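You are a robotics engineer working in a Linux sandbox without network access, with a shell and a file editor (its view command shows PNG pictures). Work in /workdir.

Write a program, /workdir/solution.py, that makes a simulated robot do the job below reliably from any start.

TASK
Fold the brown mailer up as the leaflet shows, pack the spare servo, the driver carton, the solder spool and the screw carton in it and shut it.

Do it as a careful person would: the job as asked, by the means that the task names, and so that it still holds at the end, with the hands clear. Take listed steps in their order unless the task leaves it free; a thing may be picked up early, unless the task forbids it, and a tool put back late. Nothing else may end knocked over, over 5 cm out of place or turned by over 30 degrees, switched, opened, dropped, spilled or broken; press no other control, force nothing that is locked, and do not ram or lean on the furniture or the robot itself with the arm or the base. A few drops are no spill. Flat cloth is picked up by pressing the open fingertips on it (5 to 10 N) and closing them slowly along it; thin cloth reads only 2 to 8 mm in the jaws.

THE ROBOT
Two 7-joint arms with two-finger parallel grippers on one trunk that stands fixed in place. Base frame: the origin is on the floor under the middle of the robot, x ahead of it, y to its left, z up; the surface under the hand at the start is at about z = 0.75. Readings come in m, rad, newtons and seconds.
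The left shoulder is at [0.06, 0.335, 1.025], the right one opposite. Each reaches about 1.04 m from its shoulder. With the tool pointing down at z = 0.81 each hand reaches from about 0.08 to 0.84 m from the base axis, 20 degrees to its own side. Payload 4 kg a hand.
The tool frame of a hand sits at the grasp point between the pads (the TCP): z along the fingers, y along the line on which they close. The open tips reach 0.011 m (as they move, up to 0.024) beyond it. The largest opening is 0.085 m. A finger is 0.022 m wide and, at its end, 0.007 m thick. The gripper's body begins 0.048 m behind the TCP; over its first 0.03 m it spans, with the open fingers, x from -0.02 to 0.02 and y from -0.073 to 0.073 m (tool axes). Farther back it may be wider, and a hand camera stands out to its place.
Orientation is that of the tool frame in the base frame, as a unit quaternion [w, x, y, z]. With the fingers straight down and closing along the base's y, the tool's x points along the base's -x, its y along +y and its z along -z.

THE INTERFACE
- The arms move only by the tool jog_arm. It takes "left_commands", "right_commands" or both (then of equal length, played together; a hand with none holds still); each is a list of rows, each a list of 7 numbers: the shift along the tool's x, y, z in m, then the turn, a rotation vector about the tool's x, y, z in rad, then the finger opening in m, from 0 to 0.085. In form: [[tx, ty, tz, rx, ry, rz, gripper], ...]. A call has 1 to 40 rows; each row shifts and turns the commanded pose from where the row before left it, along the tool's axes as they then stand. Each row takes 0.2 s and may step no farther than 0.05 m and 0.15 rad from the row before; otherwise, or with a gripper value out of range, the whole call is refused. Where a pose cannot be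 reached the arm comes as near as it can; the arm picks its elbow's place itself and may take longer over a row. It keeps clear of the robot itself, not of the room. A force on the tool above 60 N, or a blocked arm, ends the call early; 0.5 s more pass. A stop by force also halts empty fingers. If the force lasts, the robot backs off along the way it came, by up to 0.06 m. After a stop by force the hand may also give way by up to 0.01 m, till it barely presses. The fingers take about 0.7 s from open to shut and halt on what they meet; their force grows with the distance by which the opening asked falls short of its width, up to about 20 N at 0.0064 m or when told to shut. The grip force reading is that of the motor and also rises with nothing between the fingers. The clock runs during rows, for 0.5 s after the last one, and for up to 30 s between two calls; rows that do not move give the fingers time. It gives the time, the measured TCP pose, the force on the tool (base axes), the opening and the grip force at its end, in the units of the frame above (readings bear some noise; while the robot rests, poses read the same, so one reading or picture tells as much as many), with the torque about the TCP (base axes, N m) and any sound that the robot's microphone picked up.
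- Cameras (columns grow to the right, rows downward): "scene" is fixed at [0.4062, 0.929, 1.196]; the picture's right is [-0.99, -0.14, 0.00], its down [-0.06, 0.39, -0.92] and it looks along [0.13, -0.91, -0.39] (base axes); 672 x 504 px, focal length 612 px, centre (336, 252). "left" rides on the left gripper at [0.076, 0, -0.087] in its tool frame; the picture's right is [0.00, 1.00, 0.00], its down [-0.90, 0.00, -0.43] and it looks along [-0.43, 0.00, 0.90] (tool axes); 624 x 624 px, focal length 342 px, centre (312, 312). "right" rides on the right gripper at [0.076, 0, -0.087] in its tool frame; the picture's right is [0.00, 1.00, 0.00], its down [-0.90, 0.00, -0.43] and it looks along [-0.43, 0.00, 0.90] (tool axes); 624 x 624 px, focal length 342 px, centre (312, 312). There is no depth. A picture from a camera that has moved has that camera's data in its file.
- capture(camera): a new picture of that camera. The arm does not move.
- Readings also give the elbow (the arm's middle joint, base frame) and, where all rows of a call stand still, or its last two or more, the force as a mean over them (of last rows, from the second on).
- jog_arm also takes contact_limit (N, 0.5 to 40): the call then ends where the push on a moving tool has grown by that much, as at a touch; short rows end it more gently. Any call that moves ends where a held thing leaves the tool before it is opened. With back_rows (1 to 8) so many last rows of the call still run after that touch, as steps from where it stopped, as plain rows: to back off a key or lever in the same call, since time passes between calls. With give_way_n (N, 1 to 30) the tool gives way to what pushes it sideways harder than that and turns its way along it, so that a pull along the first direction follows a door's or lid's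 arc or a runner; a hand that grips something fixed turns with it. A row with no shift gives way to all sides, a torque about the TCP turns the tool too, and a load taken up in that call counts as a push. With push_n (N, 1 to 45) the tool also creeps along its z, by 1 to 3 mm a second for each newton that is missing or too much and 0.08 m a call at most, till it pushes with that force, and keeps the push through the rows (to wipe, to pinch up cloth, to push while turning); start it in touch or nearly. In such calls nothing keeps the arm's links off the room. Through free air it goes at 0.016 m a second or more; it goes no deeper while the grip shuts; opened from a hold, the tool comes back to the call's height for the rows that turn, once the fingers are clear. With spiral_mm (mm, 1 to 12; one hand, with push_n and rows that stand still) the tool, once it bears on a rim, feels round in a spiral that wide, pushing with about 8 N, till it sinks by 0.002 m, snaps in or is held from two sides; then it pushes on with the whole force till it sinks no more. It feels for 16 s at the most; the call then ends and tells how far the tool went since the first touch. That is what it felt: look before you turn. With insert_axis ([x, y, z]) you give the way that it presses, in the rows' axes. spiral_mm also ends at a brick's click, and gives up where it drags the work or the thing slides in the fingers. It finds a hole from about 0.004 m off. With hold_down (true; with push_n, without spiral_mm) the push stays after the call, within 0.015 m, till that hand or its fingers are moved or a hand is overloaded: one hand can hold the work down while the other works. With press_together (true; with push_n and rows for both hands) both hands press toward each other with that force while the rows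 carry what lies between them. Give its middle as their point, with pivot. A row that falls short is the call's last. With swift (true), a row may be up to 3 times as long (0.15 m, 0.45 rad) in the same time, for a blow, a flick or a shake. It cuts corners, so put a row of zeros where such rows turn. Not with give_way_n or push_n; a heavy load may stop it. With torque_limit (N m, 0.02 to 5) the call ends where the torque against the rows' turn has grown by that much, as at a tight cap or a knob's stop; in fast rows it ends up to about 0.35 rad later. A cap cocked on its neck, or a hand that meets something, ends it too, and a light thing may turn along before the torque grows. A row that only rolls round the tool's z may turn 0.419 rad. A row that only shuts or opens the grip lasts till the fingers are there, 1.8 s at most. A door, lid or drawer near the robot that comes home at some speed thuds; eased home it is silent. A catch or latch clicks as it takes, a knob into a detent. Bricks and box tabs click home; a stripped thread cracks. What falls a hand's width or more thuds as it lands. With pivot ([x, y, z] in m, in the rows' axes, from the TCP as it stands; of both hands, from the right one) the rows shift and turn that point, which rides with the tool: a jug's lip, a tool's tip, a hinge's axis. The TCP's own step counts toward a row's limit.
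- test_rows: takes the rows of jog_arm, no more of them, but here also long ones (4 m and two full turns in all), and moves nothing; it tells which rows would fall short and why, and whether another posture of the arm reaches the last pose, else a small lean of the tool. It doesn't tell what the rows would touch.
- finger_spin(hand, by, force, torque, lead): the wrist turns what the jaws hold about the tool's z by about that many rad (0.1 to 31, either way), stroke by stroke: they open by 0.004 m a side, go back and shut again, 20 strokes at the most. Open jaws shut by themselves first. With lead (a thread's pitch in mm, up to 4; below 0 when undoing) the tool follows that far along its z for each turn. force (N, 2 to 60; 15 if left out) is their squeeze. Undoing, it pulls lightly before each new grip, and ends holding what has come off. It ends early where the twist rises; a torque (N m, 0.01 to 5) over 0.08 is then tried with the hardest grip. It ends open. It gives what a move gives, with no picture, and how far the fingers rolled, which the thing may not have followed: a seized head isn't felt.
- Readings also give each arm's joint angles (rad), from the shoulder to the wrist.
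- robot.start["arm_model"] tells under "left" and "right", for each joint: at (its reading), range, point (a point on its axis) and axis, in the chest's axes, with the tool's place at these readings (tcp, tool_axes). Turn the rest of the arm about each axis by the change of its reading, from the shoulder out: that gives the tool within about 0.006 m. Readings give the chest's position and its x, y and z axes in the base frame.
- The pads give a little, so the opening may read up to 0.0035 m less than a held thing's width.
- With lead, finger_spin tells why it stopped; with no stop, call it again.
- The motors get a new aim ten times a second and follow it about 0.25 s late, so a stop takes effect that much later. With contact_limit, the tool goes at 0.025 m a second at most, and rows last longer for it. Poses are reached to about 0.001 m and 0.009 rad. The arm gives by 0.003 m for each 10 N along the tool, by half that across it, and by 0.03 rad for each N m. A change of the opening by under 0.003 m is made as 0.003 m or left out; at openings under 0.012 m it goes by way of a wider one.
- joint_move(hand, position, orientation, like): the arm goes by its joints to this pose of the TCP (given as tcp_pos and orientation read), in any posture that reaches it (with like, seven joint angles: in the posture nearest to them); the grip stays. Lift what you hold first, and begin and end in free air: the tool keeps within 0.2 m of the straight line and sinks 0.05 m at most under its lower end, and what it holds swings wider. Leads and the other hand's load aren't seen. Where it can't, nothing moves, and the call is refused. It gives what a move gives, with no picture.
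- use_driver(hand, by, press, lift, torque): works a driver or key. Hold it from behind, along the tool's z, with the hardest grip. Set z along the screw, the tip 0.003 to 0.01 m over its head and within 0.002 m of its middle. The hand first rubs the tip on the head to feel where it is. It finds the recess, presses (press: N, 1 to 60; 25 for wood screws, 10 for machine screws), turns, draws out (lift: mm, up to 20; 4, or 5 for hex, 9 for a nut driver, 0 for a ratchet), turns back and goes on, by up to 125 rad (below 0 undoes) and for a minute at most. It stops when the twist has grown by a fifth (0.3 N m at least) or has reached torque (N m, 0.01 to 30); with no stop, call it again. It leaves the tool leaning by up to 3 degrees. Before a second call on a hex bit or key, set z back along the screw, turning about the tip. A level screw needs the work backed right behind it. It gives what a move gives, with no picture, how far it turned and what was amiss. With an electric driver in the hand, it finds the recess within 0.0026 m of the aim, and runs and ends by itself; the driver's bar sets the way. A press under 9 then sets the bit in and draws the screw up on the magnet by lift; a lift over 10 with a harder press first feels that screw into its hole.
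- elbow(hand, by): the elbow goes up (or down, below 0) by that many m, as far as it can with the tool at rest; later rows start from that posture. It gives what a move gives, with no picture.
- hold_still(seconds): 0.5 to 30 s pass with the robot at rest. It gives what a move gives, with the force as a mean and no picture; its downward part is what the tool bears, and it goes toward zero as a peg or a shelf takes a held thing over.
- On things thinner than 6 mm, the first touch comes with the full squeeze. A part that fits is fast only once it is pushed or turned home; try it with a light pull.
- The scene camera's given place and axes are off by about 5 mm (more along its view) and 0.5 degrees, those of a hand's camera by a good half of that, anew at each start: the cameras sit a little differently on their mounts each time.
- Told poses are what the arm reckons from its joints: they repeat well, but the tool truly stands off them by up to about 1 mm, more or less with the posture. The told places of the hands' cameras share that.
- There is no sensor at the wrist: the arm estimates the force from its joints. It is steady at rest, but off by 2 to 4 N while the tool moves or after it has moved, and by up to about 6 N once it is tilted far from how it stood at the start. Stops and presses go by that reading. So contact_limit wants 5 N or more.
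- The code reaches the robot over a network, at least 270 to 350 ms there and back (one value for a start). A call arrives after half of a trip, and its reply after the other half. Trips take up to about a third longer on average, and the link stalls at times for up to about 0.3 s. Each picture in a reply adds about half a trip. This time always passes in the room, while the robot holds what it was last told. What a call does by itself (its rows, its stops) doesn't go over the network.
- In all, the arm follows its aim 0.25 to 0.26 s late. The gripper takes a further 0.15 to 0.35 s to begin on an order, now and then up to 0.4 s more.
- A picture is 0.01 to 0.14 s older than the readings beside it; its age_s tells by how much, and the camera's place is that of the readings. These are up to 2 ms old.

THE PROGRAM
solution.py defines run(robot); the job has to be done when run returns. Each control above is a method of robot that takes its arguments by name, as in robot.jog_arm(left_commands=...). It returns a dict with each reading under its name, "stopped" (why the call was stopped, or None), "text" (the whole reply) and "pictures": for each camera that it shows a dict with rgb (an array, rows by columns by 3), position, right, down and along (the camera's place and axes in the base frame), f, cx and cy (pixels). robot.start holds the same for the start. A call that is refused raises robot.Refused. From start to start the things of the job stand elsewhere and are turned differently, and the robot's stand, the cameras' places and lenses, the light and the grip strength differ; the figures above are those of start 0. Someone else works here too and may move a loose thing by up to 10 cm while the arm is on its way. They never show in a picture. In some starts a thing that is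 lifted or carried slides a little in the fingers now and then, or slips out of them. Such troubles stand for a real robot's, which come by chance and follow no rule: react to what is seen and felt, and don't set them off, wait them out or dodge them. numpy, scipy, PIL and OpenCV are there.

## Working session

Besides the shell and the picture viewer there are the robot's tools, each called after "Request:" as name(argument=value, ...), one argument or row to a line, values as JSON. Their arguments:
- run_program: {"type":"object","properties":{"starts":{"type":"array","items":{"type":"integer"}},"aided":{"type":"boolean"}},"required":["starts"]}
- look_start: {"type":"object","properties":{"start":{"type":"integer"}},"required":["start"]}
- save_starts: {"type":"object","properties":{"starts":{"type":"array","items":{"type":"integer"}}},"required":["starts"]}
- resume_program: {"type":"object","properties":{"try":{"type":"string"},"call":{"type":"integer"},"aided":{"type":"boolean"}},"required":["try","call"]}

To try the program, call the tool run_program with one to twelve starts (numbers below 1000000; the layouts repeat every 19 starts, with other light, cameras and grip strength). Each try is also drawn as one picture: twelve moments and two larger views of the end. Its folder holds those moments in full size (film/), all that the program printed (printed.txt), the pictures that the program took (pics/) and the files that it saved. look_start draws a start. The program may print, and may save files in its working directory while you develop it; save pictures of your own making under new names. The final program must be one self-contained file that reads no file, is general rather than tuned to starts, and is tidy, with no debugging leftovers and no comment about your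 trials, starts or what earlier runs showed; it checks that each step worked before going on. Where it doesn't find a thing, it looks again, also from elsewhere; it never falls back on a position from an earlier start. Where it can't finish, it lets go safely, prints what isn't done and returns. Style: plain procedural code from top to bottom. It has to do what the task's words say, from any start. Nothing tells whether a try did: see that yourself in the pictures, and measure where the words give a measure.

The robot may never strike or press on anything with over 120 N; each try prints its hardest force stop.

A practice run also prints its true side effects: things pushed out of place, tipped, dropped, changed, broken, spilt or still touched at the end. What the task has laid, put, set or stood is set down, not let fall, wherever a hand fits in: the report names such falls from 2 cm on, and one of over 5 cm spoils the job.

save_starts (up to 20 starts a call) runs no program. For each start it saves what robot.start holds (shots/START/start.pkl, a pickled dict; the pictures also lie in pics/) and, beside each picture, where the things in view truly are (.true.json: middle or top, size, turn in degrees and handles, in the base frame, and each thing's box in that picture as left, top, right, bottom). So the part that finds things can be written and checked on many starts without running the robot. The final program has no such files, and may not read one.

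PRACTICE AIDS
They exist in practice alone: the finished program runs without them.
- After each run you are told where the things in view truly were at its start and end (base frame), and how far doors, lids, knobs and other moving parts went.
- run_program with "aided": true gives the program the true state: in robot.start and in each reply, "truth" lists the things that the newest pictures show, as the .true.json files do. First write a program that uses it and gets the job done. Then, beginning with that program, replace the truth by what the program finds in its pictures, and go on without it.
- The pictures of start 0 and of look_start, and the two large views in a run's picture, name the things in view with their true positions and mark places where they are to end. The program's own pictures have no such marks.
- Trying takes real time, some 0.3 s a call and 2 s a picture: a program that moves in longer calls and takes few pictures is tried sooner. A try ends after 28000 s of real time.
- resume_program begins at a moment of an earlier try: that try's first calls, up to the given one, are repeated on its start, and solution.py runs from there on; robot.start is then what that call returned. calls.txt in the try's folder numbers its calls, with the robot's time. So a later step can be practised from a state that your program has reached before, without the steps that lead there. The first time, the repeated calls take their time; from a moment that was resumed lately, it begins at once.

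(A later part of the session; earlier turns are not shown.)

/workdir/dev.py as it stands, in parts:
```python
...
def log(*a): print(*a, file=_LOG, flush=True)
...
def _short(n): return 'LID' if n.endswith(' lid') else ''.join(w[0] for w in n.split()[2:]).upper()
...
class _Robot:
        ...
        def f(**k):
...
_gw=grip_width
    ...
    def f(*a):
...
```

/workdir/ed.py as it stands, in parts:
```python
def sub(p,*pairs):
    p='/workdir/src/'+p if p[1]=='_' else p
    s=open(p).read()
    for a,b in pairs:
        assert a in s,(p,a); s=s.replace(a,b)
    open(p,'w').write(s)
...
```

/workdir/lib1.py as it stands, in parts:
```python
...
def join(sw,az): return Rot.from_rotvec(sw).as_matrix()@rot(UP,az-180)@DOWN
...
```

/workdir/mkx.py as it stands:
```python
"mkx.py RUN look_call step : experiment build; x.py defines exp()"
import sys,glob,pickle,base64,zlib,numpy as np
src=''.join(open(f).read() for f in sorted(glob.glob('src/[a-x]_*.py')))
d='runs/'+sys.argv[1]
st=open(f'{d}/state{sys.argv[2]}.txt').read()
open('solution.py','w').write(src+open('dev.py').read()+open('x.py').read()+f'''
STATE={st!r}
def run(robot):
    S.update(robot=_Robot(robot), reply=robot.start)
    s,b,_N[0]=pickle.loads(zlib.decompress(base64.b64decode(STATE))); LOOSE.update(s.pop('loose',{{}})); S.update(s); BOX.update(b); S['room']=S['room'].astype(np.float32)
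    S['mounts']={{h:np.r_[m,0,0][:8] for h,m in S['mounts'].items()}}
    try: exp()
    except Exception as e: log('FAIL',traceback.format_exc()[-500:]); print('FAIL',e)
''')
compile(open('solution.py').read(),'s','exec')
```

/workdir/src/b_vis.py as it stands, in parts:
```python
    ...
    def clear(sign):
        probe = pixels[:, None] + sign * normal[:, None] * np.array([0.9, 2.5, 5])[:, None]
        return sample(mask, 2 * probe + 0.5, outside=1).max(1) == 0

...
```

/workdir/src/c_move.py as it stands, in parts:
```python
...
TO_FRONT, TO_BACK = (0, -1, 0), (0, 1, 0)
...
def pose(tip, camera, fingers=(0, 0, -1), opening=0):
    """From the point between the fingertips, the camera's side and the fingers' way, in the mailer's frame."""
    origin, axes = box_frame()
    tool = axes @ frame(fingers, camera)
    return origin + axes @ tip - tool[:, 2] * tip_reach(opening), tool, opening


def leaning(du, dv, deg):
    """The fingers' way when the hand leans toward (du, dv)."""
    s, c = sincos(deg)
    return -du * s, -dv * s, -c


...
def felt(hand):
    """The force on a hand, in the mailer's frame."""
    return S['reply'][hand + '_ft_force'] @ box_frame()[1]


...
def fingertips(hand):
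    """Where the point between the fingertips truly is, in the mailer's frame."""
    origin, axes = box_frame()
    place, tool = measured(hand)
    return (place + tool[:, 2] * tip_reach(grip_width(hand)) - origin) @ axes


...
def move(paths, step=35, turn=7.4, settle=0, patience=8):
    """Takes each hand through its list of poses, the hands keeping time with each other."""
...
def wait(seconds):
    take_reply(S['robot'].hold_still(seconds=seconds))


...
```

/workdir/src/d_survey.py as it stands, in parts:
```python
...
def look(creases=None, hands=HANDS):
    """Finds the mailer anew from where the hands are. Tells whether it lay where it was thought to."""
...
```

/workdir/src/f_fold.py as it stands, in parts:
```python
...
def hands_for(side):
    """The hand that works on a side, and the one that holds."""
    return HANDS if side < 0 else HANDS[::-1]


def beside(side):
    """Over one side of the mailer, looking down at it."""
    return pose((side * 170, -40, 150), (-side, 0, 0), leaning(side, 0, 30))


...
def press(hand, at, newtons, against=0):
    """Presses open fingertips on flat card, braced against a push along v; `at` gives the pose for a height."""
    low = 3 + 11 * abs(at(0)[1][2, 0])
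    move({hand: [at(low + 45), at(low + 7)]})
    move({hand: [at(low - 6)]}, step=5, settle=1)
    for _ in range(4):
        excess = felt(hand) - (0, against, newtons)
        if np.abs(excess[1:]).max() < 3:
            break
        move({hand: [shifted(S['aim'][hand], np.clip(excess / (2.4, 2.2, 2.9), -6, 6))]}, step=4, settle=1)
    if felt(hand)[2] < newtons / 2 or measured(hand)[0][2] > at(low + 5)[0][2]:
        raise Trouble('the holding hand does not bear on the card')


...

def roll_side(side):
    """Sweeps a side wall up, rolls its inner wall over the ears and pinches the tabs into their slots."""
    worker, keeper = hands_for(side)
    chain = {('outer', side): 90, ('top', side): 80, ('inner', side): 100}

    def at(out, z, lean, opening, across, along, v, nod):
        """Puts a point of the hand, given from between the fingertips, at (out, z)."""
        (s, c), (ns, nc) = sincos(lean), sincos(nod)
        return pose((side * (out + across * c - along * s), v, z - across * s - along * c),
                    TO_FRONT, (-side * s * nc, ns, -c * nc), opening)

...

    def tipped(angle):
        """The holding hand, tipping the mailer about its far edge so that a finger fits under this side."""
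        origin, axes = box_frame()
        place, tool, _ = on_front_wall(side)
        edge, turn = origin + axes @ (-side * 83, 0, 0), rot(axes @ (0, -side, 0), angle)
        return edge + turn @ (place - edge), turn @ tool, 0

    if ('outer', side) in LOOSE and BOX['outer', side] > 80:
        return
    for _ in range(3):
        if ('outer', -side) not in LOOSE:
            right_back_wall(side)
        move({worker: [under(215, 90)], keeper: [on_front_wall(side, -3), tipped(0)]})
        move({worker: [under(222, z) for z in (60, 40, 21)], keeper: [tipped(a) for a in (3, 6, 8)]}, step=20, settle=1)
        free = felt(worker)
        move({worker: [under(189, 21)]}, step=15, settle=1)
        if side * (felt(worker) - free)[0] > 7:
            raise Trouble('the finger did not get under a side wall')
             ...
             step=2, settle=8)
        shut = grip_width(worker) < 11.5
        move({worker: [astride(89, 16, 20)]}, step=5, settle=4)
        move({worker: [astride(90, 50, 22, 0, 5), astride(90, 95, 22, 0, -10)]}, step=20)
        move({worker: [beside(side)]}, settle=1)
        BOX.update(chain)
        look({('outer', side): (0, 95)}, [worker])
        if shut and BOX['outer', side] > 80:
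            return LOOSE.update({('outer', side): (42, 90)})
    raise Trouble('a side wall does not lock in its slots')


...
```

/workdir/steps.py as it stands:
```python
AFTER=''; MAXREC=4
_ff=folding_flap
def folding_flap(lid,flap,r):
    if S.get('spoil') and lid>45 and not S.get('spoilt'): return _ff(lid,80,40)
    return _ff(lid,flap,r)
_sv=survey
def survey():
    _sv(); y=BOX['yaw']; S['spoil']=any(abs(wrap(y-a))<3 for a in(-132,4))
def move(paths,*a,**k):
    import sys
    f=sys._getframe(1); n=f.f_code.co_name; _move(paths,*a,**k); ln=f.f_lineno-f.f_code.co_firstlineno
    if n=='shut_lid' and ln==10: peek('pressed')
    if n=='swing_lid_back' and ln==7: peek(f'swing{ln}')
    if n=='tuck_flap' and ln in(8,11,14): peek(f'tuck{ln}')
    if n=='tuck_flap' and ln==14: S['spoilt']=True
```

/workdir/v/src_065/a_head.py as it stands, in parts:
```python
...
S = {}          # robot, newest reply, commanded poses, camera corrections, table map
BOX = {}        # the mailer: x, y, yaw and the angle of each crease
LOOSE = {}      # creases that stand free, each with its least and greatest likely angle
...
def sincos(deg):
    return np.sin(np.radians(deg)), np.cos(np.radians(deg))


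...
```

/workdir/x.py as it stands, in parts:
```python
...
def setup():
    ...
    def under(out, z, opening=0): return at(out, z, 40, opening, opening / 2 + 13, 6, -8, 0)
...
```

```bash
cd /workdir && cat src/g_pack.py; grep -A60 "^#9" runs/069_start19/log.txt | grep -v "^ peek" | head -50 | cut -c1-170
```

```text
# ---------------------------------------------------------------- packing

# Each spare's size along u and v as it is to lie in the mailer, its height and its place there.
# The places leave room for the fingers, and for the lid's wings and flap to come down.
SPARES = {'spare servo': ((54, 36), 20, (-28, 24)), 'driver carton': ((50, 36), 17, (-29, -17)),
          'solder spool': ((40, 40), 18, (34, 32)), 'screw carton': ((32, 48), 17, (32, -17))}
BOARD = 6
SEARCH_POSTS = [(400, -130), (490, -130), (340, -190), (420, 20)]


def spare_colours(view, name):
    """The pixels of a spare's bright mark, those of all its colours, and those of the picking board."""
    red, green, blue = np.moveaxis(np.log(view['rgb'] + 4), 2, 0)
    a, b, tint = red - green, blue - green, view['warmth'] - S['table warmth'][view['hand']]
    light = green - np.percentile(green, 80)
    marks = {'spare servo': (a > 0.12) & (b > 0.25), 'driver carton': (a > 0.6) & (b > -0.3),
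             'solder spool': (a < -0.55) & (b < -0.3), 'screw carton': (a < -0.25) & (b > 0.2)}
    label = cv2.morphologyEx(np.uint8(marks['screw carton']), cv2.MORPH_CLOSE, np.ones((45, 45))) > 0
    bodies = {'spare servo': (light < -0.75) & (np.abs(a) < 0.2) & (tint < 0.1),
              'driver carton': (light > -0.45) & (tint < -0.05) & (a > -0.15) & (b < 0.1) & ~label}
    return marks[name], marks[name] | bodies.get(name, False), (a < -0.3) & (np.abs(b + 0.08) < 0.15)


def find_spare(view, name, near, radius, floor=BOARD):
    """The likeliest patch of a spare's colours: its middle, its long axis and what it lies on."""
    xs, ys = (c + np.arange(-radius, radius, 1.0) for c in near)
    mark, body, board = (top_view(view, np.float32(mask), xs, ys, TABLE + floor + SPARES[name][1]) > 0.5
                         for mask in spare_colours(view, name))
    body = cv2.morphologyEx(np.uint8(body & (xs > S['edge'])[:, None]), cv2.MORPH_CLOSE, np.ones((3, 3)))
    patches = []
    for outline in cv2.findContours(body, cv2.RETR_EXTERNAL, cv2.CHAIN_APPROX_SIMPLE)[0]:
        if 25 < max(cv2.minAreaRect(outline)[1]) < 78:
            patch = cv2.fillConvexPoly(np.zeros_like(body), cv2.convexHull(outline), 1)
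            away = np.linalg.norm(np.argwhere(patch).mean(0) - radius)
            if (patch & body).sum() > 350:
                patches.append((away - 1000 * ((patch & mark).sum() > 80), len(patches), patch))
    if not patches:
        return None
    rank, _, patch = min(patches)
    _, sides, turn = cv2.minAreaRect(np.float32(np.argwhere(patch & mark if rank < 0 else patch)))
    axes = rot(UP, turn + 90 * (sides[0] > sides[1]))[:2, :2]
    low, high = np.percentile(np.argwhere(patch) @ axes, (0.3, 99.7), axis=0)
    around = cv2.dilate(patch, np.ones((17, 17))) > patch
    return {'middle': axes @ (low + high) / 2 + (xs[0], ys[0]), 'axis': axes[:, 1],
            'marked': rank < 0, 'floor': BOARD * (board[around].mean() > 0.3)}


def in_mailer(point):
    origin, axes = box_frame()
    return (np.abs((point - origin[:2]) @ axes[:2, :2]) < (75, 53)).all()


def over_slot(u, v, z, lean=0, opening=0, width=0):
    """Over a place in the mailer, leaning toward its middle so that the knuckles clear the side wall."""
    place, tool, _ = pose((u, v, z), TO_FRONT, leaning(-np.sign(u), 0, lean), width or opening)
    return place, tool, opening


def watching():
    """The left hand, out of the way, with all of the mailer in its camera's view."""
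    return pose((-195, -45, 130), (1, 0, 0), leaning(-1, 0, 42))


def is_astray():
    """Whether the mailer lies too far from where both hands can work on it."""
    return np.hypot(BOX['x'] - 385, BOX['y'] - 170) > 50 or abs(wrap(BOX['yaw'] - WORK_YAW)) > 15


def is_packed(name):
    if not in_mailer(S['aim']['right'][0][:2]):
        move({'right': [raised('right', 110), over_slot(170, -20, 130)]})
    stand_by(lambda: {'left': [watching()], 'right': [raised('right', 110), over_slot(0, 20, 150, opening=85)]})
    spare = find_spare(take_view('right'), name, (BOX['x'], BOX['y']), 80, 3)
    return spare is not None and in_mailer(spare['middle'])


def locate_spare(name):
    """Looks for a spare on the table, from several places if need be, and then from right above it."""
    for trusting in (False, True):
        for post in SEARCH_POSTS:
            move({'right': [raised('right', 130), table_pose(*post, 300, 85)]}, settle=1)
            spare = find_spare(take_view('right'), name, S.get(name, post), 330)
            if spare is None or not (spare['marked'] or trusting) or in_mailer(spare['middle']):
                continue
            x, y = spare['middle']
            move({'right': [table_pose(x + 76, min(y, BOX['y'] - 165), 130, 85)]}, settle=1)
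            spare = find_spare(take_view('right'), name, spare['middle'], 150)
            if spare is not None and not in_mailer(spare['middle']):
                S[name] = spare['middle']
                return spare
    raise Trouble(f'the {name} was not found')


def lower(hand, goal, newtons=6):
    """Goes straight to a pose unless it touches something, twice at the same place. Tells by how much it fell short."""
    short = np.inf
    for _ in range(6):
        start, before = S['aim'][hand], short
        track = [between(hand, start, goal, t) for t in np.linspace(0, 1, 1 + rows_needed(hand, start, goal, 5, 3))]
        take_reply(S['robot'].jog_arm(**{hand + '_commands': list(map(row_between, track, track[1:]))}, contact_limit=newtons))
        S['aim'][hand] = goal
        if S['reply']['stopped'] or 'out of reach' in S['reply']['text']:
            S['aim'] = {name: (*measured(name), aim[2]) for name, aim in S['aim'].items()}
        short = np.linalg.norm(S['aim'][hand][0] - goal[0])
        if short < 4 or short > before - 2:
            break
    return short


def pick_up(name):
    """Takes a spare as it is to lie in the mailer or, where something is in the fingers' way, across.

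    Tells how high over its underside the fingertips are and whether it is held across, or None.
    """
    sizes, height, _ = SPARES[name]
    seen_before = S.get(name, np.inf)
    spare = locate_spare(name)
    axis = (0, 1) if name == 'solder spool' and spare['marked'] else spare['axis']

    def at(z, opening=None):
        place, tool, _ = table_pose(*spare['middle'], spare['floor'] + z, width, azimuth)
        return place, tool, width + 14 if opening is None else opening

    for across, width in enumerate(sizes):
        azimuth = (np.degrees(np.arctan2(axis[1], axis[0])) + 70 + 90 * (across + (sizes[0] < sizes[1]))) % 180 + 20
        move({'right': [at(60 if across else 110), at(height + 22)]}, settle=1)
        if not across and np.linalg.norm(spare['middle'] - seen_before) > 4:
            again = find_spare(take_view('right'), name, spare['middle'], 60, spare['floor'])
            if again is None or np.linalg.norm(again['middle'] - spare['middle']) > 9:
                return None
        short = lower('right', at(8))
        if short < 4:
            move({'right': [at(8 + short, 0)]}, settle=5)
            if grip_width('right') > 12:
                return 8 + short, across
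            move({'right': [at(8 + short)] * 4 + [at(60)]})
            return None
        move({'right': [at(60)]})
    raise Trouble(f'the fingers find no room beside the {name}')


def set_aside(name, grip_height):
    """Sets the held spare down on the nearest bare part of the table, to be taken again from there."""
    spots = np.stack(np.meshgrid(np.arange(S['edge'] + 80, 560, 10), np.arange(-320, 1, 10)), -1).reshape(-1, 2)
    S[name] = spots[np.argmin(np.linalg.norm(spots - S[name], axis=1) - 20 * np.minimum(room(spots), 50))]
    width, azimuth = grip_width('right'), lean_and_azimuth('right', S['aim']['right'][1])[1]

    def at(z, opening=0):
        return (*table_pose(*S[name], z, width, azimuth)[:2], opening)

    move({'right': [raised('right', 60), at(60), at(40)]}, step=30)
    lower('right', at(grip_height - 1))
    move({'right': [shifted(S['aim']['right'], opening=width + 12)] * 5 + [at(60, width + 12)]})


def put_in(name, grip_height):
    """Carries the held spare over the side wall and sets it down by touch."""
    u, v = SPARES[name][2]
    width = grip_width('right')

    def at(u, v, z, lean=8, opening=0):
        return over_slot(u, v, z, lean, opening, width)

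    look(hands=['left'])
    if is_astray():
        raise Trouble('the mailer has been moved')
    for path in ([raised('right', 55)], [raised('right', 85), at(170, -20, 85, 0)],
                 [at(u, -15, 85, 0), at(u, min(v, 26), 80), at(u, min(v, 26), 58)]):
        move({'right': path}, step=30)
        if grip_width('right') < 12:
            return
    lower('right', at(u, v, grip_height + width / 14))
    move({'right': [shifted(S['aim']['right'], opening=width + 5)]}, settle=4)
    move({'right': [at(0.7 * u, v, 70, 8, width + 5), at(0.7 * u, -15, 110, 0, width + 5)]})


def pack(name):
    if is_astray():
        while_held(-1)
    move({'left': [watching()]})
    if name in S and is_packed(name):
        return
    for _ in range(5):
        grip = pick_up(name)
        if grip is not None:
            grip_height, across = grip
            S['carrying'] = True
            (set_aside if across else put_in)(name, grip_height)
            S['carrying'] = False
            if not across and is_packed(name):
                return
    raise Trouble(f'the {name} could not be put in')
#9 pack the spare servo call 253 t=644
  spare @258 r330 err[ 2.9 -0.6] yaw1 m1 f6
  spare @261 r150 err[2.9 2.7] yaw1 m1 f6
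  spare @263 r60 err[ 1.4 -2.6] yaw1 m1 f6
  lower 0.0 [-0.2, 3.6, 0.1]
  g pick_up 54.1
 look@266 q0.99 (381,172,-89) BW~87 LID~-36 LOW~87 ROW~88 TF~56 err -0.1,0.4,1.0 | LID=-38
  lower 0.0 [-0.4, -1.5, 3.3]
 look@275 q0.92 (381,171,-89) BW~86 LID~-37 LOW~90 ROW~88 TF~52 err 1.2,0.2,0.6 | TF=52
  spare @276 r80 err[2.6 0.8] yaw1 m1 f0 true[-30.9  21.1  13. ] -91 tilt0
#10 pack the driver carton call 276 t=687
  driver@279 r330 err[-0.2 -0.3] yaw-0 m1 f6
  driver@282 r150 err[2.4 1.4] yaw1 m1 f6
  driver@284 r60 err[ 1.1 -2.6] yaw1 m1 f6
  lower 0.0 [-1.3, -0.4, 0.2]
  g pick_up 49.2
 look@287 q0.99 (381,172,-89) BW~87 LID~-35 LOW~88 ROW~88 TF~52 err -0.2,0.4,1.1 | 
  lower 7.7 [-2.5, 1.7, 0.3]
 look@297 q0.91 (381,171,-89) BW~87 LID~-37 LOW~90 ROW~88 TF~50 err 1.2,0.3,0.6 | 
  driver@298 r80 err[2.3 1.7] yaw-2 m1 f0 true[-33.4 -19.   11. ] -88 tilt0
#11 pack the solder spool call 298 t=728
  solder@301 r330 none true[191.5 158.6  15. ] -132 tilt0
  solder@303 r330 err[4.4 1.5] yaw1 m1 f6
  solder@305 r150 err[2.3 2.3] yaw87 m1 f6
  solder@307 r60 err[5.5 0.2] yaw-60 m1 f6
  lower 0.0 [0.7, -0.6, -2.2]
  g pick_up 39.6
 look@310 q0.99 (381,172,-89) BW~87 LID~-35 LOW~88 ROW~88 TF~50 err -0.1,0.1,1.0 | 
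  lower 3.1 [-1.2, 1.3, 1.5]
 look@319 q0.92 (381,171,-89) BW~86 LID~-37 LOW~90 ROW~88 TF~51 err 1.2,0.4,-0.3 | 
  solder@320 r80 err[2.3 0.9] yaw-53 m1 f0 true[31.2 32.2 12. ] -133 tilt0
#12 pack the screw carton call 320 t=766
  screw @323 r330 err[5.6 0.7] yaw0 m1 f6
  screw @326 r150 err[1.8 2. ] yaw1 m1 f6
  screw @329 r60 err[-3.6  2.1] yaw0 m1 f6
  lower 0.0 [-0.2, 0.2, 1.9]
  g pick_up 32.0
 look@332 q0.99 (381,172,-89) BW~87 LID~-35 LOW~88 ROW~88 TF~51 err -0.2,0.4,0.1 | 
   !!335 stopped in row 4 (right hand): LTT
 look@340 q0.89 (381,171,-89) BW~86 LID~-37 LOW~90 ROW~88 TF~52 err 1.2,0.3,-0.2 | 
  screw @341 r80 none true[173.7  -8.6   8. ] -9 tilt0
  screw @343 r330 none true[173.7  -8.6   8. ] -9 tilt0
  screw @345 r330 none true[173.7  -8.6   8. ] -9 tilt0
  screw @347 r330 err[ -1.  -21.3] yaw7 m1 f0
  screw @350 r150 err[ 0.3 -7.4] yaw9 m1 f0
  screw @352 r60 err[-19.   -3.3] yaw-83 m1 f0
  screw @354 r330 none true[173.7  -8.6   8. ] -9 tilt0
  screw @356 r330 none true[173.7  -8.6   8. ] -9 tilt0
  screw @358 r330 err[ -1.1 -21. ] yaw7 m1 f0
  screw @361 r150 none true[173.7  -8.6   8. ] -9 tilt0
```

```bash
cd /workdir && grep -A80 "^#9" runs/069_start19/log.txt | grep -v "^ peek" | sed -n 50,66p | cut -c1-170; grep -h "r80 err" runs/069_start{22,28,11,24,26}/log.txt | awk '{ $2=""; print}' | cut -c1-110 | sort | awk '{print}' | sed 's/err.*true/ /'; ls runs/069_start19/pics | sed -n '/^3[7-9]\|^4[01]/p' | grep right.png | tr '\n' ' '
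```

```text
  screw @361 r150 none true[173.7  -8.6   8. ] -9 tilt0
  screw @363 r330 err[ 1.2 -2.6] yaw2 m1 f0
  screw @365 r150 err[ 0.8 -3.5] yaw0 m1 f0
  lower 0.0 [-1.9, 1.4, -0.1]
  g pick_up 32.0
 look@369 q0.99 (381,172,-89) BW~87 LID~-35 LOW~88 ROW~88 TF~52 err -0.3,0.5,0.1 | 
  lower 3.4 [-1.1, 0.9, 0.7]
 look@378 q0.9 (382,171,-89) BW~86 LID~-37 LOW~90 ROW~88 TF~52 err 1.3,0.5,-0.2 | 
  screw @379 r80 err[ 1.4 -2.4] yaw1 m1 f0 true[ 28.5 -16.9  11. ] 1 tilt0
#13 shut the lid call 379 t=866
 look@382 q0.95 (381,172,-89) BW~87 LID~-36 LOW~87 ROW~88 TF~52 err -0.1,0.2,-0.0 | 
   !!386 heard: click, click
  press right [ 0.6  0.3 14.5] [119.3   9.6  36.5]
   !!395 stopped in row 8 (left hand): LTT
  g tuck_flap 48.1
 look@406 q0.99 (379,171,-89) BW~91 LID~91 LOW~86 ROW~89 TF~90 err 1.2,-0.2,0.3 | BW=91
END t= 925.0  []
driver@283   [-29.3 -18.3 11. ] 90 tilt0
driver@285   [-29.8 -15. 11. ] -90 tilt0
driver@287   [-27.9 -16.9 11. ] -89 tilt0
driver@288   [-28. -17.7 11. ] -90 tilt0
driver@301   [-29.9 -17.9 11. ] -89 tilt0
screw  r80  [ 31.2 -15.7 11. ] -179 tilt0
screw  r80  [ 32. -18.2 11. ] 1 tilt0
screw  r80  [ 30.7 -17.9 11. ] 1 tilt0
screw  r80  [ 33.4 -16.2 11. ] 1 tilt0
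screw  r80  [ 29.4 -16.7 11. ] -180 tilt0
solder@305   [32.5 31.2 12. ] 85 tilt0
solder@305   [32.4 33. 12. ] -90 tilt0
solder@308   [33.8 32.1 12. ] -134 tilt0
solder@309   [32.8 33.4 12. ] 153 tilt0
solder@322   [32.9 33. 12. ] -86 tilt0
spare  r80  [-27.3 24.1 13. ] -93 tilt0
spare  r80  [-27.5 23.5 13. ] 91 tilt0
spare  r80  [-26.4 22.4 13. ] -92 tilt0
spare  r80  [-28. 22. 13.] -91 tilt0
spare  r80  [-27.4 24.7 13. ] -92 tilt0
371_right.png 374_right.png 377_right.png 388_right.png 389_right.png 391_right.png 393_right.png 396_right.png 399_right.png 401_right.png 403_right.png 405_right.png 407_right.png 410_right.png 412_right.png 414_right.png 
```

```bash
cd /workdir && for d in runs/069_start* runs/067_start*; do echo $d $(grep -E "^#|heard" $d/log.txt | sed -E 's/^(#[0-9]+).*/\1/; s/.*heard: //' | tr '\n' ' ' | sed -E 's/(#[0-9]+ )+(#[0-9]+ )/\2/g; s/click/c/g'); done; grep -B8 -A3 "386 heard" runs/069_start19/log.txt | cut -c1-200 | head -5; grep -A14 "^#7" runs/069_start19/log.txt | cut -c1-200
```

```text
runs/069_start11 #13 c, c
runs/069_start19 #7 c, c #13 c, c
runs/069_start20 #0
runs/069_start22 #8 c, c, c, c #13
runs/069_start24 #7 c, c #13 c, c
runs/069_start26 #7 c, c #11 c, c #13
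runs/069_start28 #7 c, c #13 c, c #13
runs/069_start5 #6
runs/067_start12 #7 c, c #8 c, c #13
runs/067_start19 #7 c, c #8 c, c #9 thud #9
runs/067_start21 #7 c, c #8 c, c #13
runs/067_start22 #8 c, c #13
runs/067_start23 #13
runs/067_start28 #7 c, c #13 c, c
runs/067_start33 #7 c, c #13
runs/067_start5 #7 c, c #8 c, c #13
  lower 0.0 [-1.9, 1.4, -0.1]
  g pick_up 32.0
 look@369 q0.99 (381,172,-89) BW~87 LID~-35 LOW~88 ROW~88 TF~52 err -0.3,0.5,0.1 | 
  lower 3.4 [-1.1, 0.9, 0.7]
 look@378 q0.9 (382,171,-89) BW~86 LID~-37 LOW~90 ROW~88 TF~52 err 1.3,0.5,-0.2 | 
#7 lock the right side wall and fold the right wing call 187 t=480
 look@190 q0.86 (375,180,-89) BW~87 LID~3 LOW~89 FW~90 err 0.7,-0.1,0.4 | LBE=90
 look@195 q0.77 (378,318,-89) BW~88 LID~2 LOW~89 err 0.7,0.5,0.8 | 
   lift198 right -0.33>-0.33 dt1.2 Fz 4>8 2>3
   lift200 right -0.32>-0.22 dt4.4 Fz 3>2 1>1
  g roll_side 9.2
 look@210 q0.84 (380,318,-88) BW~86 LID~5 LOW~89 ROW~89 err 2.1,0.1,0.6 | RFE=90 RIW=102 ROW=90
   !!212 heard: click, click
 look@215 q0.9 (381,318,-88) BW~92 LID~-3 LOW~89 ROW~90 RLW~74 err 1.9,0.4,-0.1 | 
  g fold_wing 7.6
 look@221 q0.91 (381,318,-88) BW~91 LID~-3 LOW~89 ROW~89 RLW~95 err 2.2,-0.0,0.9 | 
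 look@225 q0.87 (383,318,-88) BW~88 LID~-2 LOW~89 ROW~88 err 0.4,0.5,-0.2 | RLW=99 RWT=78
#8 fold the left wing and the tuck flap call 225 t=577
 look@228 q0.97 (383,318,-88) BW~88 LID~-1 LOW~90 ROW~88 FW~90 err 0.4,1.1,-0.1 | RBE=90
 look@233 q0.94 (378,171,-89) BW~87 LID~0 LOW~88 ROW~88 err 0.2,1.4,0.8 | 
```

```bash
cd /workdir && for d in runs/03[3-9]* runs/040*; do grep -H -B2 -A2 "click" $d/printed.txt | cut -c1-260; done | head -50; for d in runs/04[1-9]* runs/05* runs/06[0-6]*; do [ -f $d/log.txt ] && grep -q heard $d/log.txt && echo $d $(grep -E "^#|heard|g roll_side" $d/log.txt | sed -E 's/^(#[0-9]+).*/\1/; s/.*heard: //; s/.*g roll_side.*/PINCH/' | tr '\n' ' ' | sed -E 's/(#[0-9]+ )+(#[0-9]+ )/\2/g; s/click/c/g'); done | tail -32 | cut -c6-150
```

```text
runs/036_start16/printed.txt- l: [-17.5 -54.1   9.3] F[-1.3 -1.4  2.9] g3.3 ey0.55 r: [71.3 -7.3 64.3] F[ 5.  -0.2  1.4] g37.5 ey-0.36
runs/036_start16/printed.txt-up box [-2.  0.  1.] yaw -90.0 tilt 0 BW=88 FW=89 LFE=90 LIW=99 LLW=1 LOW=90 LWT=80 RBE=90 ROW=90 TF=3
runs/036_start16/printed.txt:   !! heard: click, click
runs/036_start16/printed.txt- l: [-16.3 -54.8   9.5] F[ 0.6 -0.5  4.7] g2.7 ey0.55 r: [60.7 14.5 24.9] F[ 2.1 -0.2  1.9] g46.8 ey-0.14
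runs/036_start16/printed.txt-0deg box [-1. -1.  1.] yaw -90.0 tilt 0 BW=88 FW=89 LFE=90 LIW=99 LLW=1 LOW=90 LWT=80 RBE=90 RIW=35 ROW=90 TF=3
runs/036_start16/printed.txt- l: [-16.3 -55.    9.4] F[ 0.6 -1.3  4.9] g2.7 ey0.55 r: [65.1 15.3 13.1] F[ 2.5 -0.9  0.7] g38.4 ey-0.14
runs/036_start16/printed.txt-low box [-1. -1.  2.] yaw -90.0 tilt 0 BW=88 FW=89 LFE=90 LIW=99 LLW=1 LOW=90 LWT=80 RBE=90 ROW=90 TF=3
runs/036_start16/printed.txt:   !! heard: click, click
runs/036_start16/printed.txt- l: [-16.7 -55.    9.3] F[ 0.4 -3.   1.1] g2.7 ey0.55 r: [79.3 15.  15. ] F[ 3.1  1.7 -2.3] g9.6 ey-0.15
runs/036_start16/printed.txt-shut box [-1. -1.  2.] yaw -90.0 tilt 1 BW=89 FW=90 LFE=90 LIW=99 LLW=1 LOW=90 LWT=80 RBE=90 ROW=90 TF=3
053_start0 #8 PINCH #9 PINCH #10 c, c #12 c, c #14
054_start12 #6 c, c PINCH #7 PINCH #13 c, c #13
054_start2 #6 PINCH #7 PINCH #10 c, c #13 c, c
054_start3 #6 PINCH #7 PINCH #8 c, c #13 c, c #13
054_start4 #6 PINCH #7 PINCH c, c #13 c, c #13
054_start6 #6 PINCH #7 PINCH #13 c, c c, c #13
055_start4 #13 c, c
060_start1 #6 PINCH #7 PINCH c, c #8 c, c #13
060_start10 #6 PINCH #7 PINCH c, c #13
060_start11 #6 PINCH #7 PINCH c, c | stopped in row 6 (right hand): LTT #8 c, c PINCH #9
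060_start13 #6 PINCH #7 c, c PINCH PINCH c, c #13
060_start5 #6 PINCH #7 c, c PINCH #13
060_start7 #6 PINCH #7 c, c PINCH #8 c, c PINCH #9
060_start8 #6 PINCH #7 c, c PINCH #13
060_start9 #6 PINCH #7 PINCH c, c #13 c, c
061_start16 #6 PINCH #7 c, c PINCH #13
061_start17 #6 PINCH #7 PINCH c, c #13
061_start18 #6 PINCH #7 PINCH c, c | stopped in row 6 (right hand): LTT #13
061_start22 #6 PINCH #7 c, c PINCH #13 c, c
061_start25 #6 PINCH #7 PINCH c, c #13
061_start31 #6 PINCH #7 PINCH #8 c, c #13
065_start1 #6 PINCH #7 PINCH #8 c, c #13
065_start11 #6 PINCH #7 PINCH #8 c, c #13
065_start13 #6 PINCH #7 PINCH c, c | stopped in row 5 (right hand): LTT #13
065_start15 #6 PINCH #7 PINCH #8 c, c #13
065_start22 #6 PINCH #7 PINCH c, c #13
065_start33 #6 PINCH #7 PINCH c, c #13 c, c
065_start5 #6 PINCH #7 PINCH c, c #8 c, c #9
065_start7 #6 PINCH #7 PINCH #8 c, c #13
```

```bash
cd /workdir && python3 - <<'E'
s=open('x.py').read()
s=s[:s.index('def pk')]
s+='''
def pk(t,cams=('scene','right')):
    _T.clear()
    for c in cams: S['robot'].capture(camera=c)
    a=' '.join(f"{_short(n)}={v['now']:.1f}" for n,v in sorted(_T.items()) if 'now' in v and _short(n) in('LWT','LIW','LOW','BW'))
    z=[v['centre'][2] for n,v in _T.items() if n.endswith('left inner wall')]
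    log(t,_N[0],a,z,*[f"{h[0]}:{fingertips(h)} F{felt(h)} g{_gw(h):.1f}" for h in ('left',)])
def exp():
    setup()
    move({worker:[under(222,22),under(222,60),under(215,90),beside(-1)]},settle=1); pk('out')
    look(hands=['left'])
    global move0
    LOOSE['outer',1]=(0,90)
    _PK2=[]
    mv=globals()['move']
    def move2(paths,*a,**k):
        import sys
        mv(paths,*a,**k); f=sys._getframe(1)
        if f.f_code.co_name=='roll_side': pk(f'r{f.f_lineno-f.f_code.co_firstlineno}')
    globals()['move']=move2
    roll_side(-1)
    globals()['move']=mv
    def on_top(z): return pose((-78.5,15,62+z),TO_FRONT,(0,sincos(15)[0],-sincos(15)[1]))
    for rep in range(2):
        move({worker:[on_top(40),on_top(8)]},settle=1); pk('above')
        for z in (2,0,-2,-4,-6,-8):
            move({worker:[on_top(z)]},step=3,settle=2); pk(f'z{z}')
        move({worker:[on_top(10)]},step=4,settle=2); pk('off'); wait(10); pk('rest')
'''
open('x.py','w').write(s)
E
python3 mkx.py 069_start5 6
```

```text
(no output)
```

Request:
resume_program(
  try="069_start5",
  call=162,
  aided=true,
)

```text
start 5: the program ran to its end; ended at 556 s after 92 calls; force stops 0; side effects: spares box is still touched; spares box front is still touched; picture: runs/072_start5/film.png
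truly, at the start (base frame, m): brown mailer middle [0.39, 0.251, 0.751], turned -92.0 degrees; spare servo middle [0.503, -0.059, 0.766], turned -87.0 degrees; brown mailer inside top [0.394, 0.251, 0.753], turned -92.0 degrees; driver carton middle [0.507, -0.143, 0.764], turned -87.0 degrees; solder spool middle [0.413, -0.064, 0.765], turned -87.0 degrees; screw carton middle [0.417, -0.148, 0.764], turned -87.0 degrees; brown mailer left lid wing middle [0.558, 0.339, 0.751], turned to 0.0 degrees (shut 90.0, open 0.0); brown mailer left back ear middle [0.475, 0.352, 0.751], turned to 0.0 degrees (shut 90.0, open 0.0); brown mailer lid middle [0.554, 0.246, 0.751], turned to -0.0 degrees (shut 90.0, open 0.0); brown mailer back wall middle [0.473, 0.248, 0.751], turned to -0.0 degrees (shut 90.0, open 0.0); brown mailer tuck flap middle [0.632, 0.244, 0.751], turned to -0.0 degrees (shut 90.0, open 0.0); brown mailer left outer wall middle [0.393, 0.363, 0.751], turned to -0.0 degrees (shut 90.0, open 0.0); brown mailer left wall top middle [0.394, 0.396, 0.751], turned to 0.0 degrees (shut 90.0, open 0.0); picking board middle [0.46, -0.103, 0.753], turned -87.0 degrees; brown mailer left inner wall middle [0.395, 0.427, 0.751], turned to 0.0 degrees (shut 90.0, open 0.0); brown mailer right lid wing middle [0.553, 0.153, 0.751], turned to 0.0 degrees (shut 90.0, open 0.0)
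truly, at the end (base frame, m): brown mailer middle [0.377, 0.205, 0.752], turned -90.0 degrees; brown mailer inside top [0.381, 0.205, 0.753], turned -90.0 degrees; solder spool middle [0.413, -0.064, 0.765], turned -87.0 degrees; screw carton middle [0.417, -0.148, 0.764], turned -87.0 degrees; brown mailer front wall middle [0.323, 0.205, 0.78], turned to 89.4 degrees (shut 90.0, open 0.0); brown mailer left wall top middle [0.377, 0.285, 0.809], turned to 92.6 degrees (shut 90.0, open 0.0); brown mailer left lid wing middle [0.43, 0.298, 0.863], turned to 1.2 degrees (shut 90.0, open 0.0); brown mailer right front ear middle [0.346, 0.124, 0.779], turned to 87.5 degrees (shut 90.0, open 0.0); brown mailer left inner wall middle [0.377, 0.281, 0.781], turned to 86.6 degrees (shut 90.0, open 0.0); brown mailer left outer wall middle [0.377, 0.289, 0.781], turned to 89.5 degrees (shut 90.0, open 0.0); brown mailer left front ear middle [0.347, 0.285, 0.779], turned to 89.5 degrees (shut 90.0, open 0.0); brown mailer lid middle [0.431, 0.205, 0.862], turned to 1.0 degrees (shut 90.0, open 0.0); brown mailer right back ear middle [0.407, 0.123, 0.779], turned to 84.3 degrees (shut 90.0, open 0.0); brown mailer right outer wall middle [0.377, 0.092, 0.752], turned to 0.8 degrees (shut 90.0, open 0.0); brown mailer back wall middle [0.431, 0.205, 0.781], turned to 89.8 degrees (shut 90.0, open 0.0); brown mailer tuck flap middle [0.427, 0.205, 0.939], turned to 5.4 degrees (shut 90.0, open 0.0)
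truly, parts that move: brown mailer left lid wing turns from 90 (shut) to 0 (open) degrees: 0 at the start, 0 to 1.3 on the way, 1.2 at the end; brown mailer left back ear turns from 90 (shut) to 0 (open) degrees: 0 at the start, 0 to 90.1 on the way, 89.5 at the end; brown mailer lid turns from 90 (shut) to 0 (open) degrees: -0 at the start, -0 to 1.2 on the way, 1 at the end; brown mailer back wall turns from 90 (shut) to 0 (open) degrees: -0 at the start, -0 to 91.6 on the way, 89.8 at the end; brown mailer tuck flap turns from 90 (shut) to 0 (open) degrees: -0 at the start, -0 to 5.5 on the way, 5.4 at the end; brown mailer left outer wall turns from 90 (shut) to 0 (open) degrees: -0 at the start, -0 to 90.5 on the way, 89.5 at the end; brown mailer left wall top turns from 90 (shut) to 0 (open) degrees: 0 at the start, 0 to 99.3 on the way, 92.6 at the end; brown mailer left inner wall turns from 90 (shut) to 0 (open) degrees: 0 at the start, 0 to 109.4 on the way, 86.6 at the end
```

```bash
cd /workdir; cat runs/072*/log.txt | cut -c1-200
```

```text
out 150 BW=90.9 LIW=1.2 LOW=0.0 [0.753] l:[-169.8  -40.3  150.5] F[-1.2  0.9 -0.8] g0.0
 look@151 q0.83 (376,203,-90) BW~91 LID~1 err 0.0,-0.9,-0.0 | BW=91 FW=90 LBE=85 LFE=88 RBE=84 RFE=88
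r33 154 BW=90.8 LIW=1.2 LOW=0.0 LWT=1.0 [0.753] l:[-221.3   -7.5   77.8] F[-2.2 -0.4 -0.8] g0.0
r34 157 BW=90.7 LIW=1.1 LOW=0.0 LWT=1.0 [0.784] l:[-228.1   -8.5    8.2] F[ 0.4 -0.1  0.4] g0.0
r36 160 BW=90.7 LIW=1.1 LOW=0.9 LWT=1.0 [0.783] l:[-195.3   -8.7    9.1] F[-2.5  1.5 -0.6] g0.0
r39 163 BW=90.6 LIW=5.6 LOW=10.3 LWT=6.3 [0.775] l:[-195.7   -8.7    9.2] F[-3.7  1.9 -0.5] g0.0
r40 166 BW=89.9 LIW=11.0 LOW=90.4 LWT=43.6 [0.831] l:[-72.4  -7.6  64.8] F[-4.7  1.3  1. ] g38.1
r41 169 BW=89.8 LIW=34.2 LOW=90.3 LWT=99.2 [0.789] l:[-62.2  14.8  26. ] F[1.2 0.3 2. ] g46.2
r42 172 BW=89.9 LIW=48.9 LOW=90.3 LWT=98.9 [0.784] l:[-65.9  14.4  13.3] F[0.4 1.5 1.6] g38.8
r43 175 BW=89.8 LIW=109.4 LOW=90.0 LWT=70.7 [0.783] l:[-81.5  15.   15.9] F[-3.3  1.6  0.5] g9.2
  g roll_side 9.2
r46 178 BW=89.8 LIW=101.5 LOW=89.6 LWT=77.7 [0.782] l:[-78.9  14.5  16.3] F[ 0.1  0.7 -0.6] g20.4
r47 181 BW=89.8 LIW=101.1 LOW=89.6 LWT=78.1 [0.782] l:[-78.9 -10.2  95.9] F[-0.5  0.8 -1.4] g20.4
r48 184 BW=89.8 LIW=100.8 LOW=89.6 LWT=78.4 [0.782] l:[-170.   -39.9  151.3] F[-0.   1.5 -0.8] g0.0
 look@185 q0.95 (376,204,-91) BW~89 LID~2 ROW~-0 LOW~88 err -0.4,-1.3,-0.7 | LFE=90 LIW=101 LOW=90 LWT=78
above 188 BW=89.8 LIW=100.5 LOW=89.6 LWT=78.6 [0.782] l:[-78.4  15.6  70.7] F[-0.2  1.   0. ] g0.0
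z2 191 BW=89.8 LIW=100.1 LOW=89.6 LWT=79.0 [0.782] l:[-77.9  15.3  65.1] F[-0.   0.6 -0.2] g0.0
   !!192 heard: click, click
z0 194 BW=89.8 LIW=98.7 LOW=89.6 LWT=80.5 [0.782] l:[-78.2  15.5  64.3] F[-0.6  1.3  3.1] g0.0
z-2 197 BW=89.8 LIW=98.7 LOW=89.6 LWT=80.5 [0.782] l:[-78.   15.5  64.1] F[-0.   0.6 10.5] g0.0
z-4 200 BW=89.8 LIW=98.3 LOW=89.6 LWT=80.9 [0.782] l:[-78.1  15.5  64. ] F[-0.3  0.2 14. ] g0.0
z-6 203 BW=89.8 LIW=90.1 LOW=90.0 LWT=90.4 [0.781] l:[-77.3  15.3  63.1] F[-0.1 -0.7 18.6] g0.0
z-8 206 BW=89.8 LIW=86.6 LOW=90.4 LWT=93.9 [0.78] l:[-76.8  15.4  62.7] F[-0.8 -1.1 21.5] g0.0
off 209 BW=89.8 LIW=86.6 LOW=89.5 LWT=92.7 [0.781] l:[-78.4  14.9  73. ] F[-0.4  1.4 -1.6] g0.0
rest 212 BW=89.8 LIW=86.6 LOW=89.5 LWT=92.7 [0.781] l:[-78.3  14.9  73. ] F[-0.7  1.3 -1.4] g0.0
above 215 BW=89.8 LIW=86.6 LOW=89.5 LWT=92.7 [0.781] l:[-78.2  14.6  71.1] F[-1.   1.6  0.5] g0.0
z2 218 BW=89.8 LIW=86.6 LOW=89.5 LWT=92.7 [0.781] l:[-78.4  14.8  64.4] F[-0.2  1.   0. ] g0.0
z0 221 BW=89.8 LIW=86.6 LOW=89.5 LWT=92.7 [0.781] l:[-78.4  14.9  63.6] F[-1.4  1.7  3.2] g0.0
z-2 224 BW=89.8 LIW=86.6 LOW=89.6 LWT=92.7 [0.781] l:[-78.3  14.9  63.4] F[-1.3  1.3  6. ] g0.0
z-4 227 BW=89.8 LIW=86.6 LOW=90.3 LWT=92.7 [0.781] l:[-77.7  14.9  63. ] F[-1.2  0.4 11.4] g0.0
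z-6 230 BW=89.8 LIW=86.6 LOW=90.4 LWT=92.7 [0.781] l:[-77.6  14.9  62.9] F[-1.   0.1 17.4] g0.0
z-8 233 BW=89.8 LIW=86.6 LOW=90.4 LWT=93.8 [0.78] l:[-77.6  14.9  62.7] F[-2.1 -0.8 23.2] g0.0
off 236 BW=89.8 LIW=86.6 LOW=89.5 LWT=92.7 [0.781] l:[-78.5  14.8  72.8] F[-1.  -0.7 -0.3] g0.0
rest 239 BW=89.8 LIW=86.6 LOW=89.5 LWT=92.6 [0.781] l:[-78.4  14.7  72.8] F[-1.  -0.5 -0.8] g0.0
```

```bash
cd /workdir && cat > e.py <<'E'
from ed import *
sub('f_fold.py',
('''def roll_side(side):
    """Sweeps a side wall up, rolls its inner wall over the ears and pinches the tabs into their slots."""
''','''def seat_tabs(side):
    """Presses firmly on the top of a rolled side wall, which snaps its tabs home."""
    worker = hands_for(side)[0]

    def on_top(z, v=15):
        return pose((side * 77.5, v, 58.5 + z), TO_FRONT, leaning(0, -1, 15))

    move({worker: [on_top(50, -10)]})
    press(worker, on_top, 29)
    move({worker: [on_top(15), on_top(40, -10), beside(side)]}, settle=1)
    BOX.update({('top', side): 92, ('inner', side): 87})
    look({('outer', side): (0, 95)}, [worker])


def roll_side(side):
    """Sweeps a side wall up, rolls its inner wall over the ears and pinches the tabs into their slots."""
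'''),
('''    if ('outer', side) in LOOSE and BOX['outer', side] > 80:
        return
''','''    if ('outer', side) in LOOSE and BOX['outer', side] > 80:
        return seat_tabs(side)
'''),
('''            return LOOSE.update({('outer', side): (42, 90)})
''','''            LOOSE['outer', side] = (42, 90)
            return seat_tabs(side)
'''),
("the holding hand does not bear on the card","the fingertips do not bear on the card"),
("Presses open fingertips on flat card,","Presses the fingertips on card,"))
E
python3 e.py; cp steps0.py steps.py; python3 mk.py
```

```text
(no output)
```

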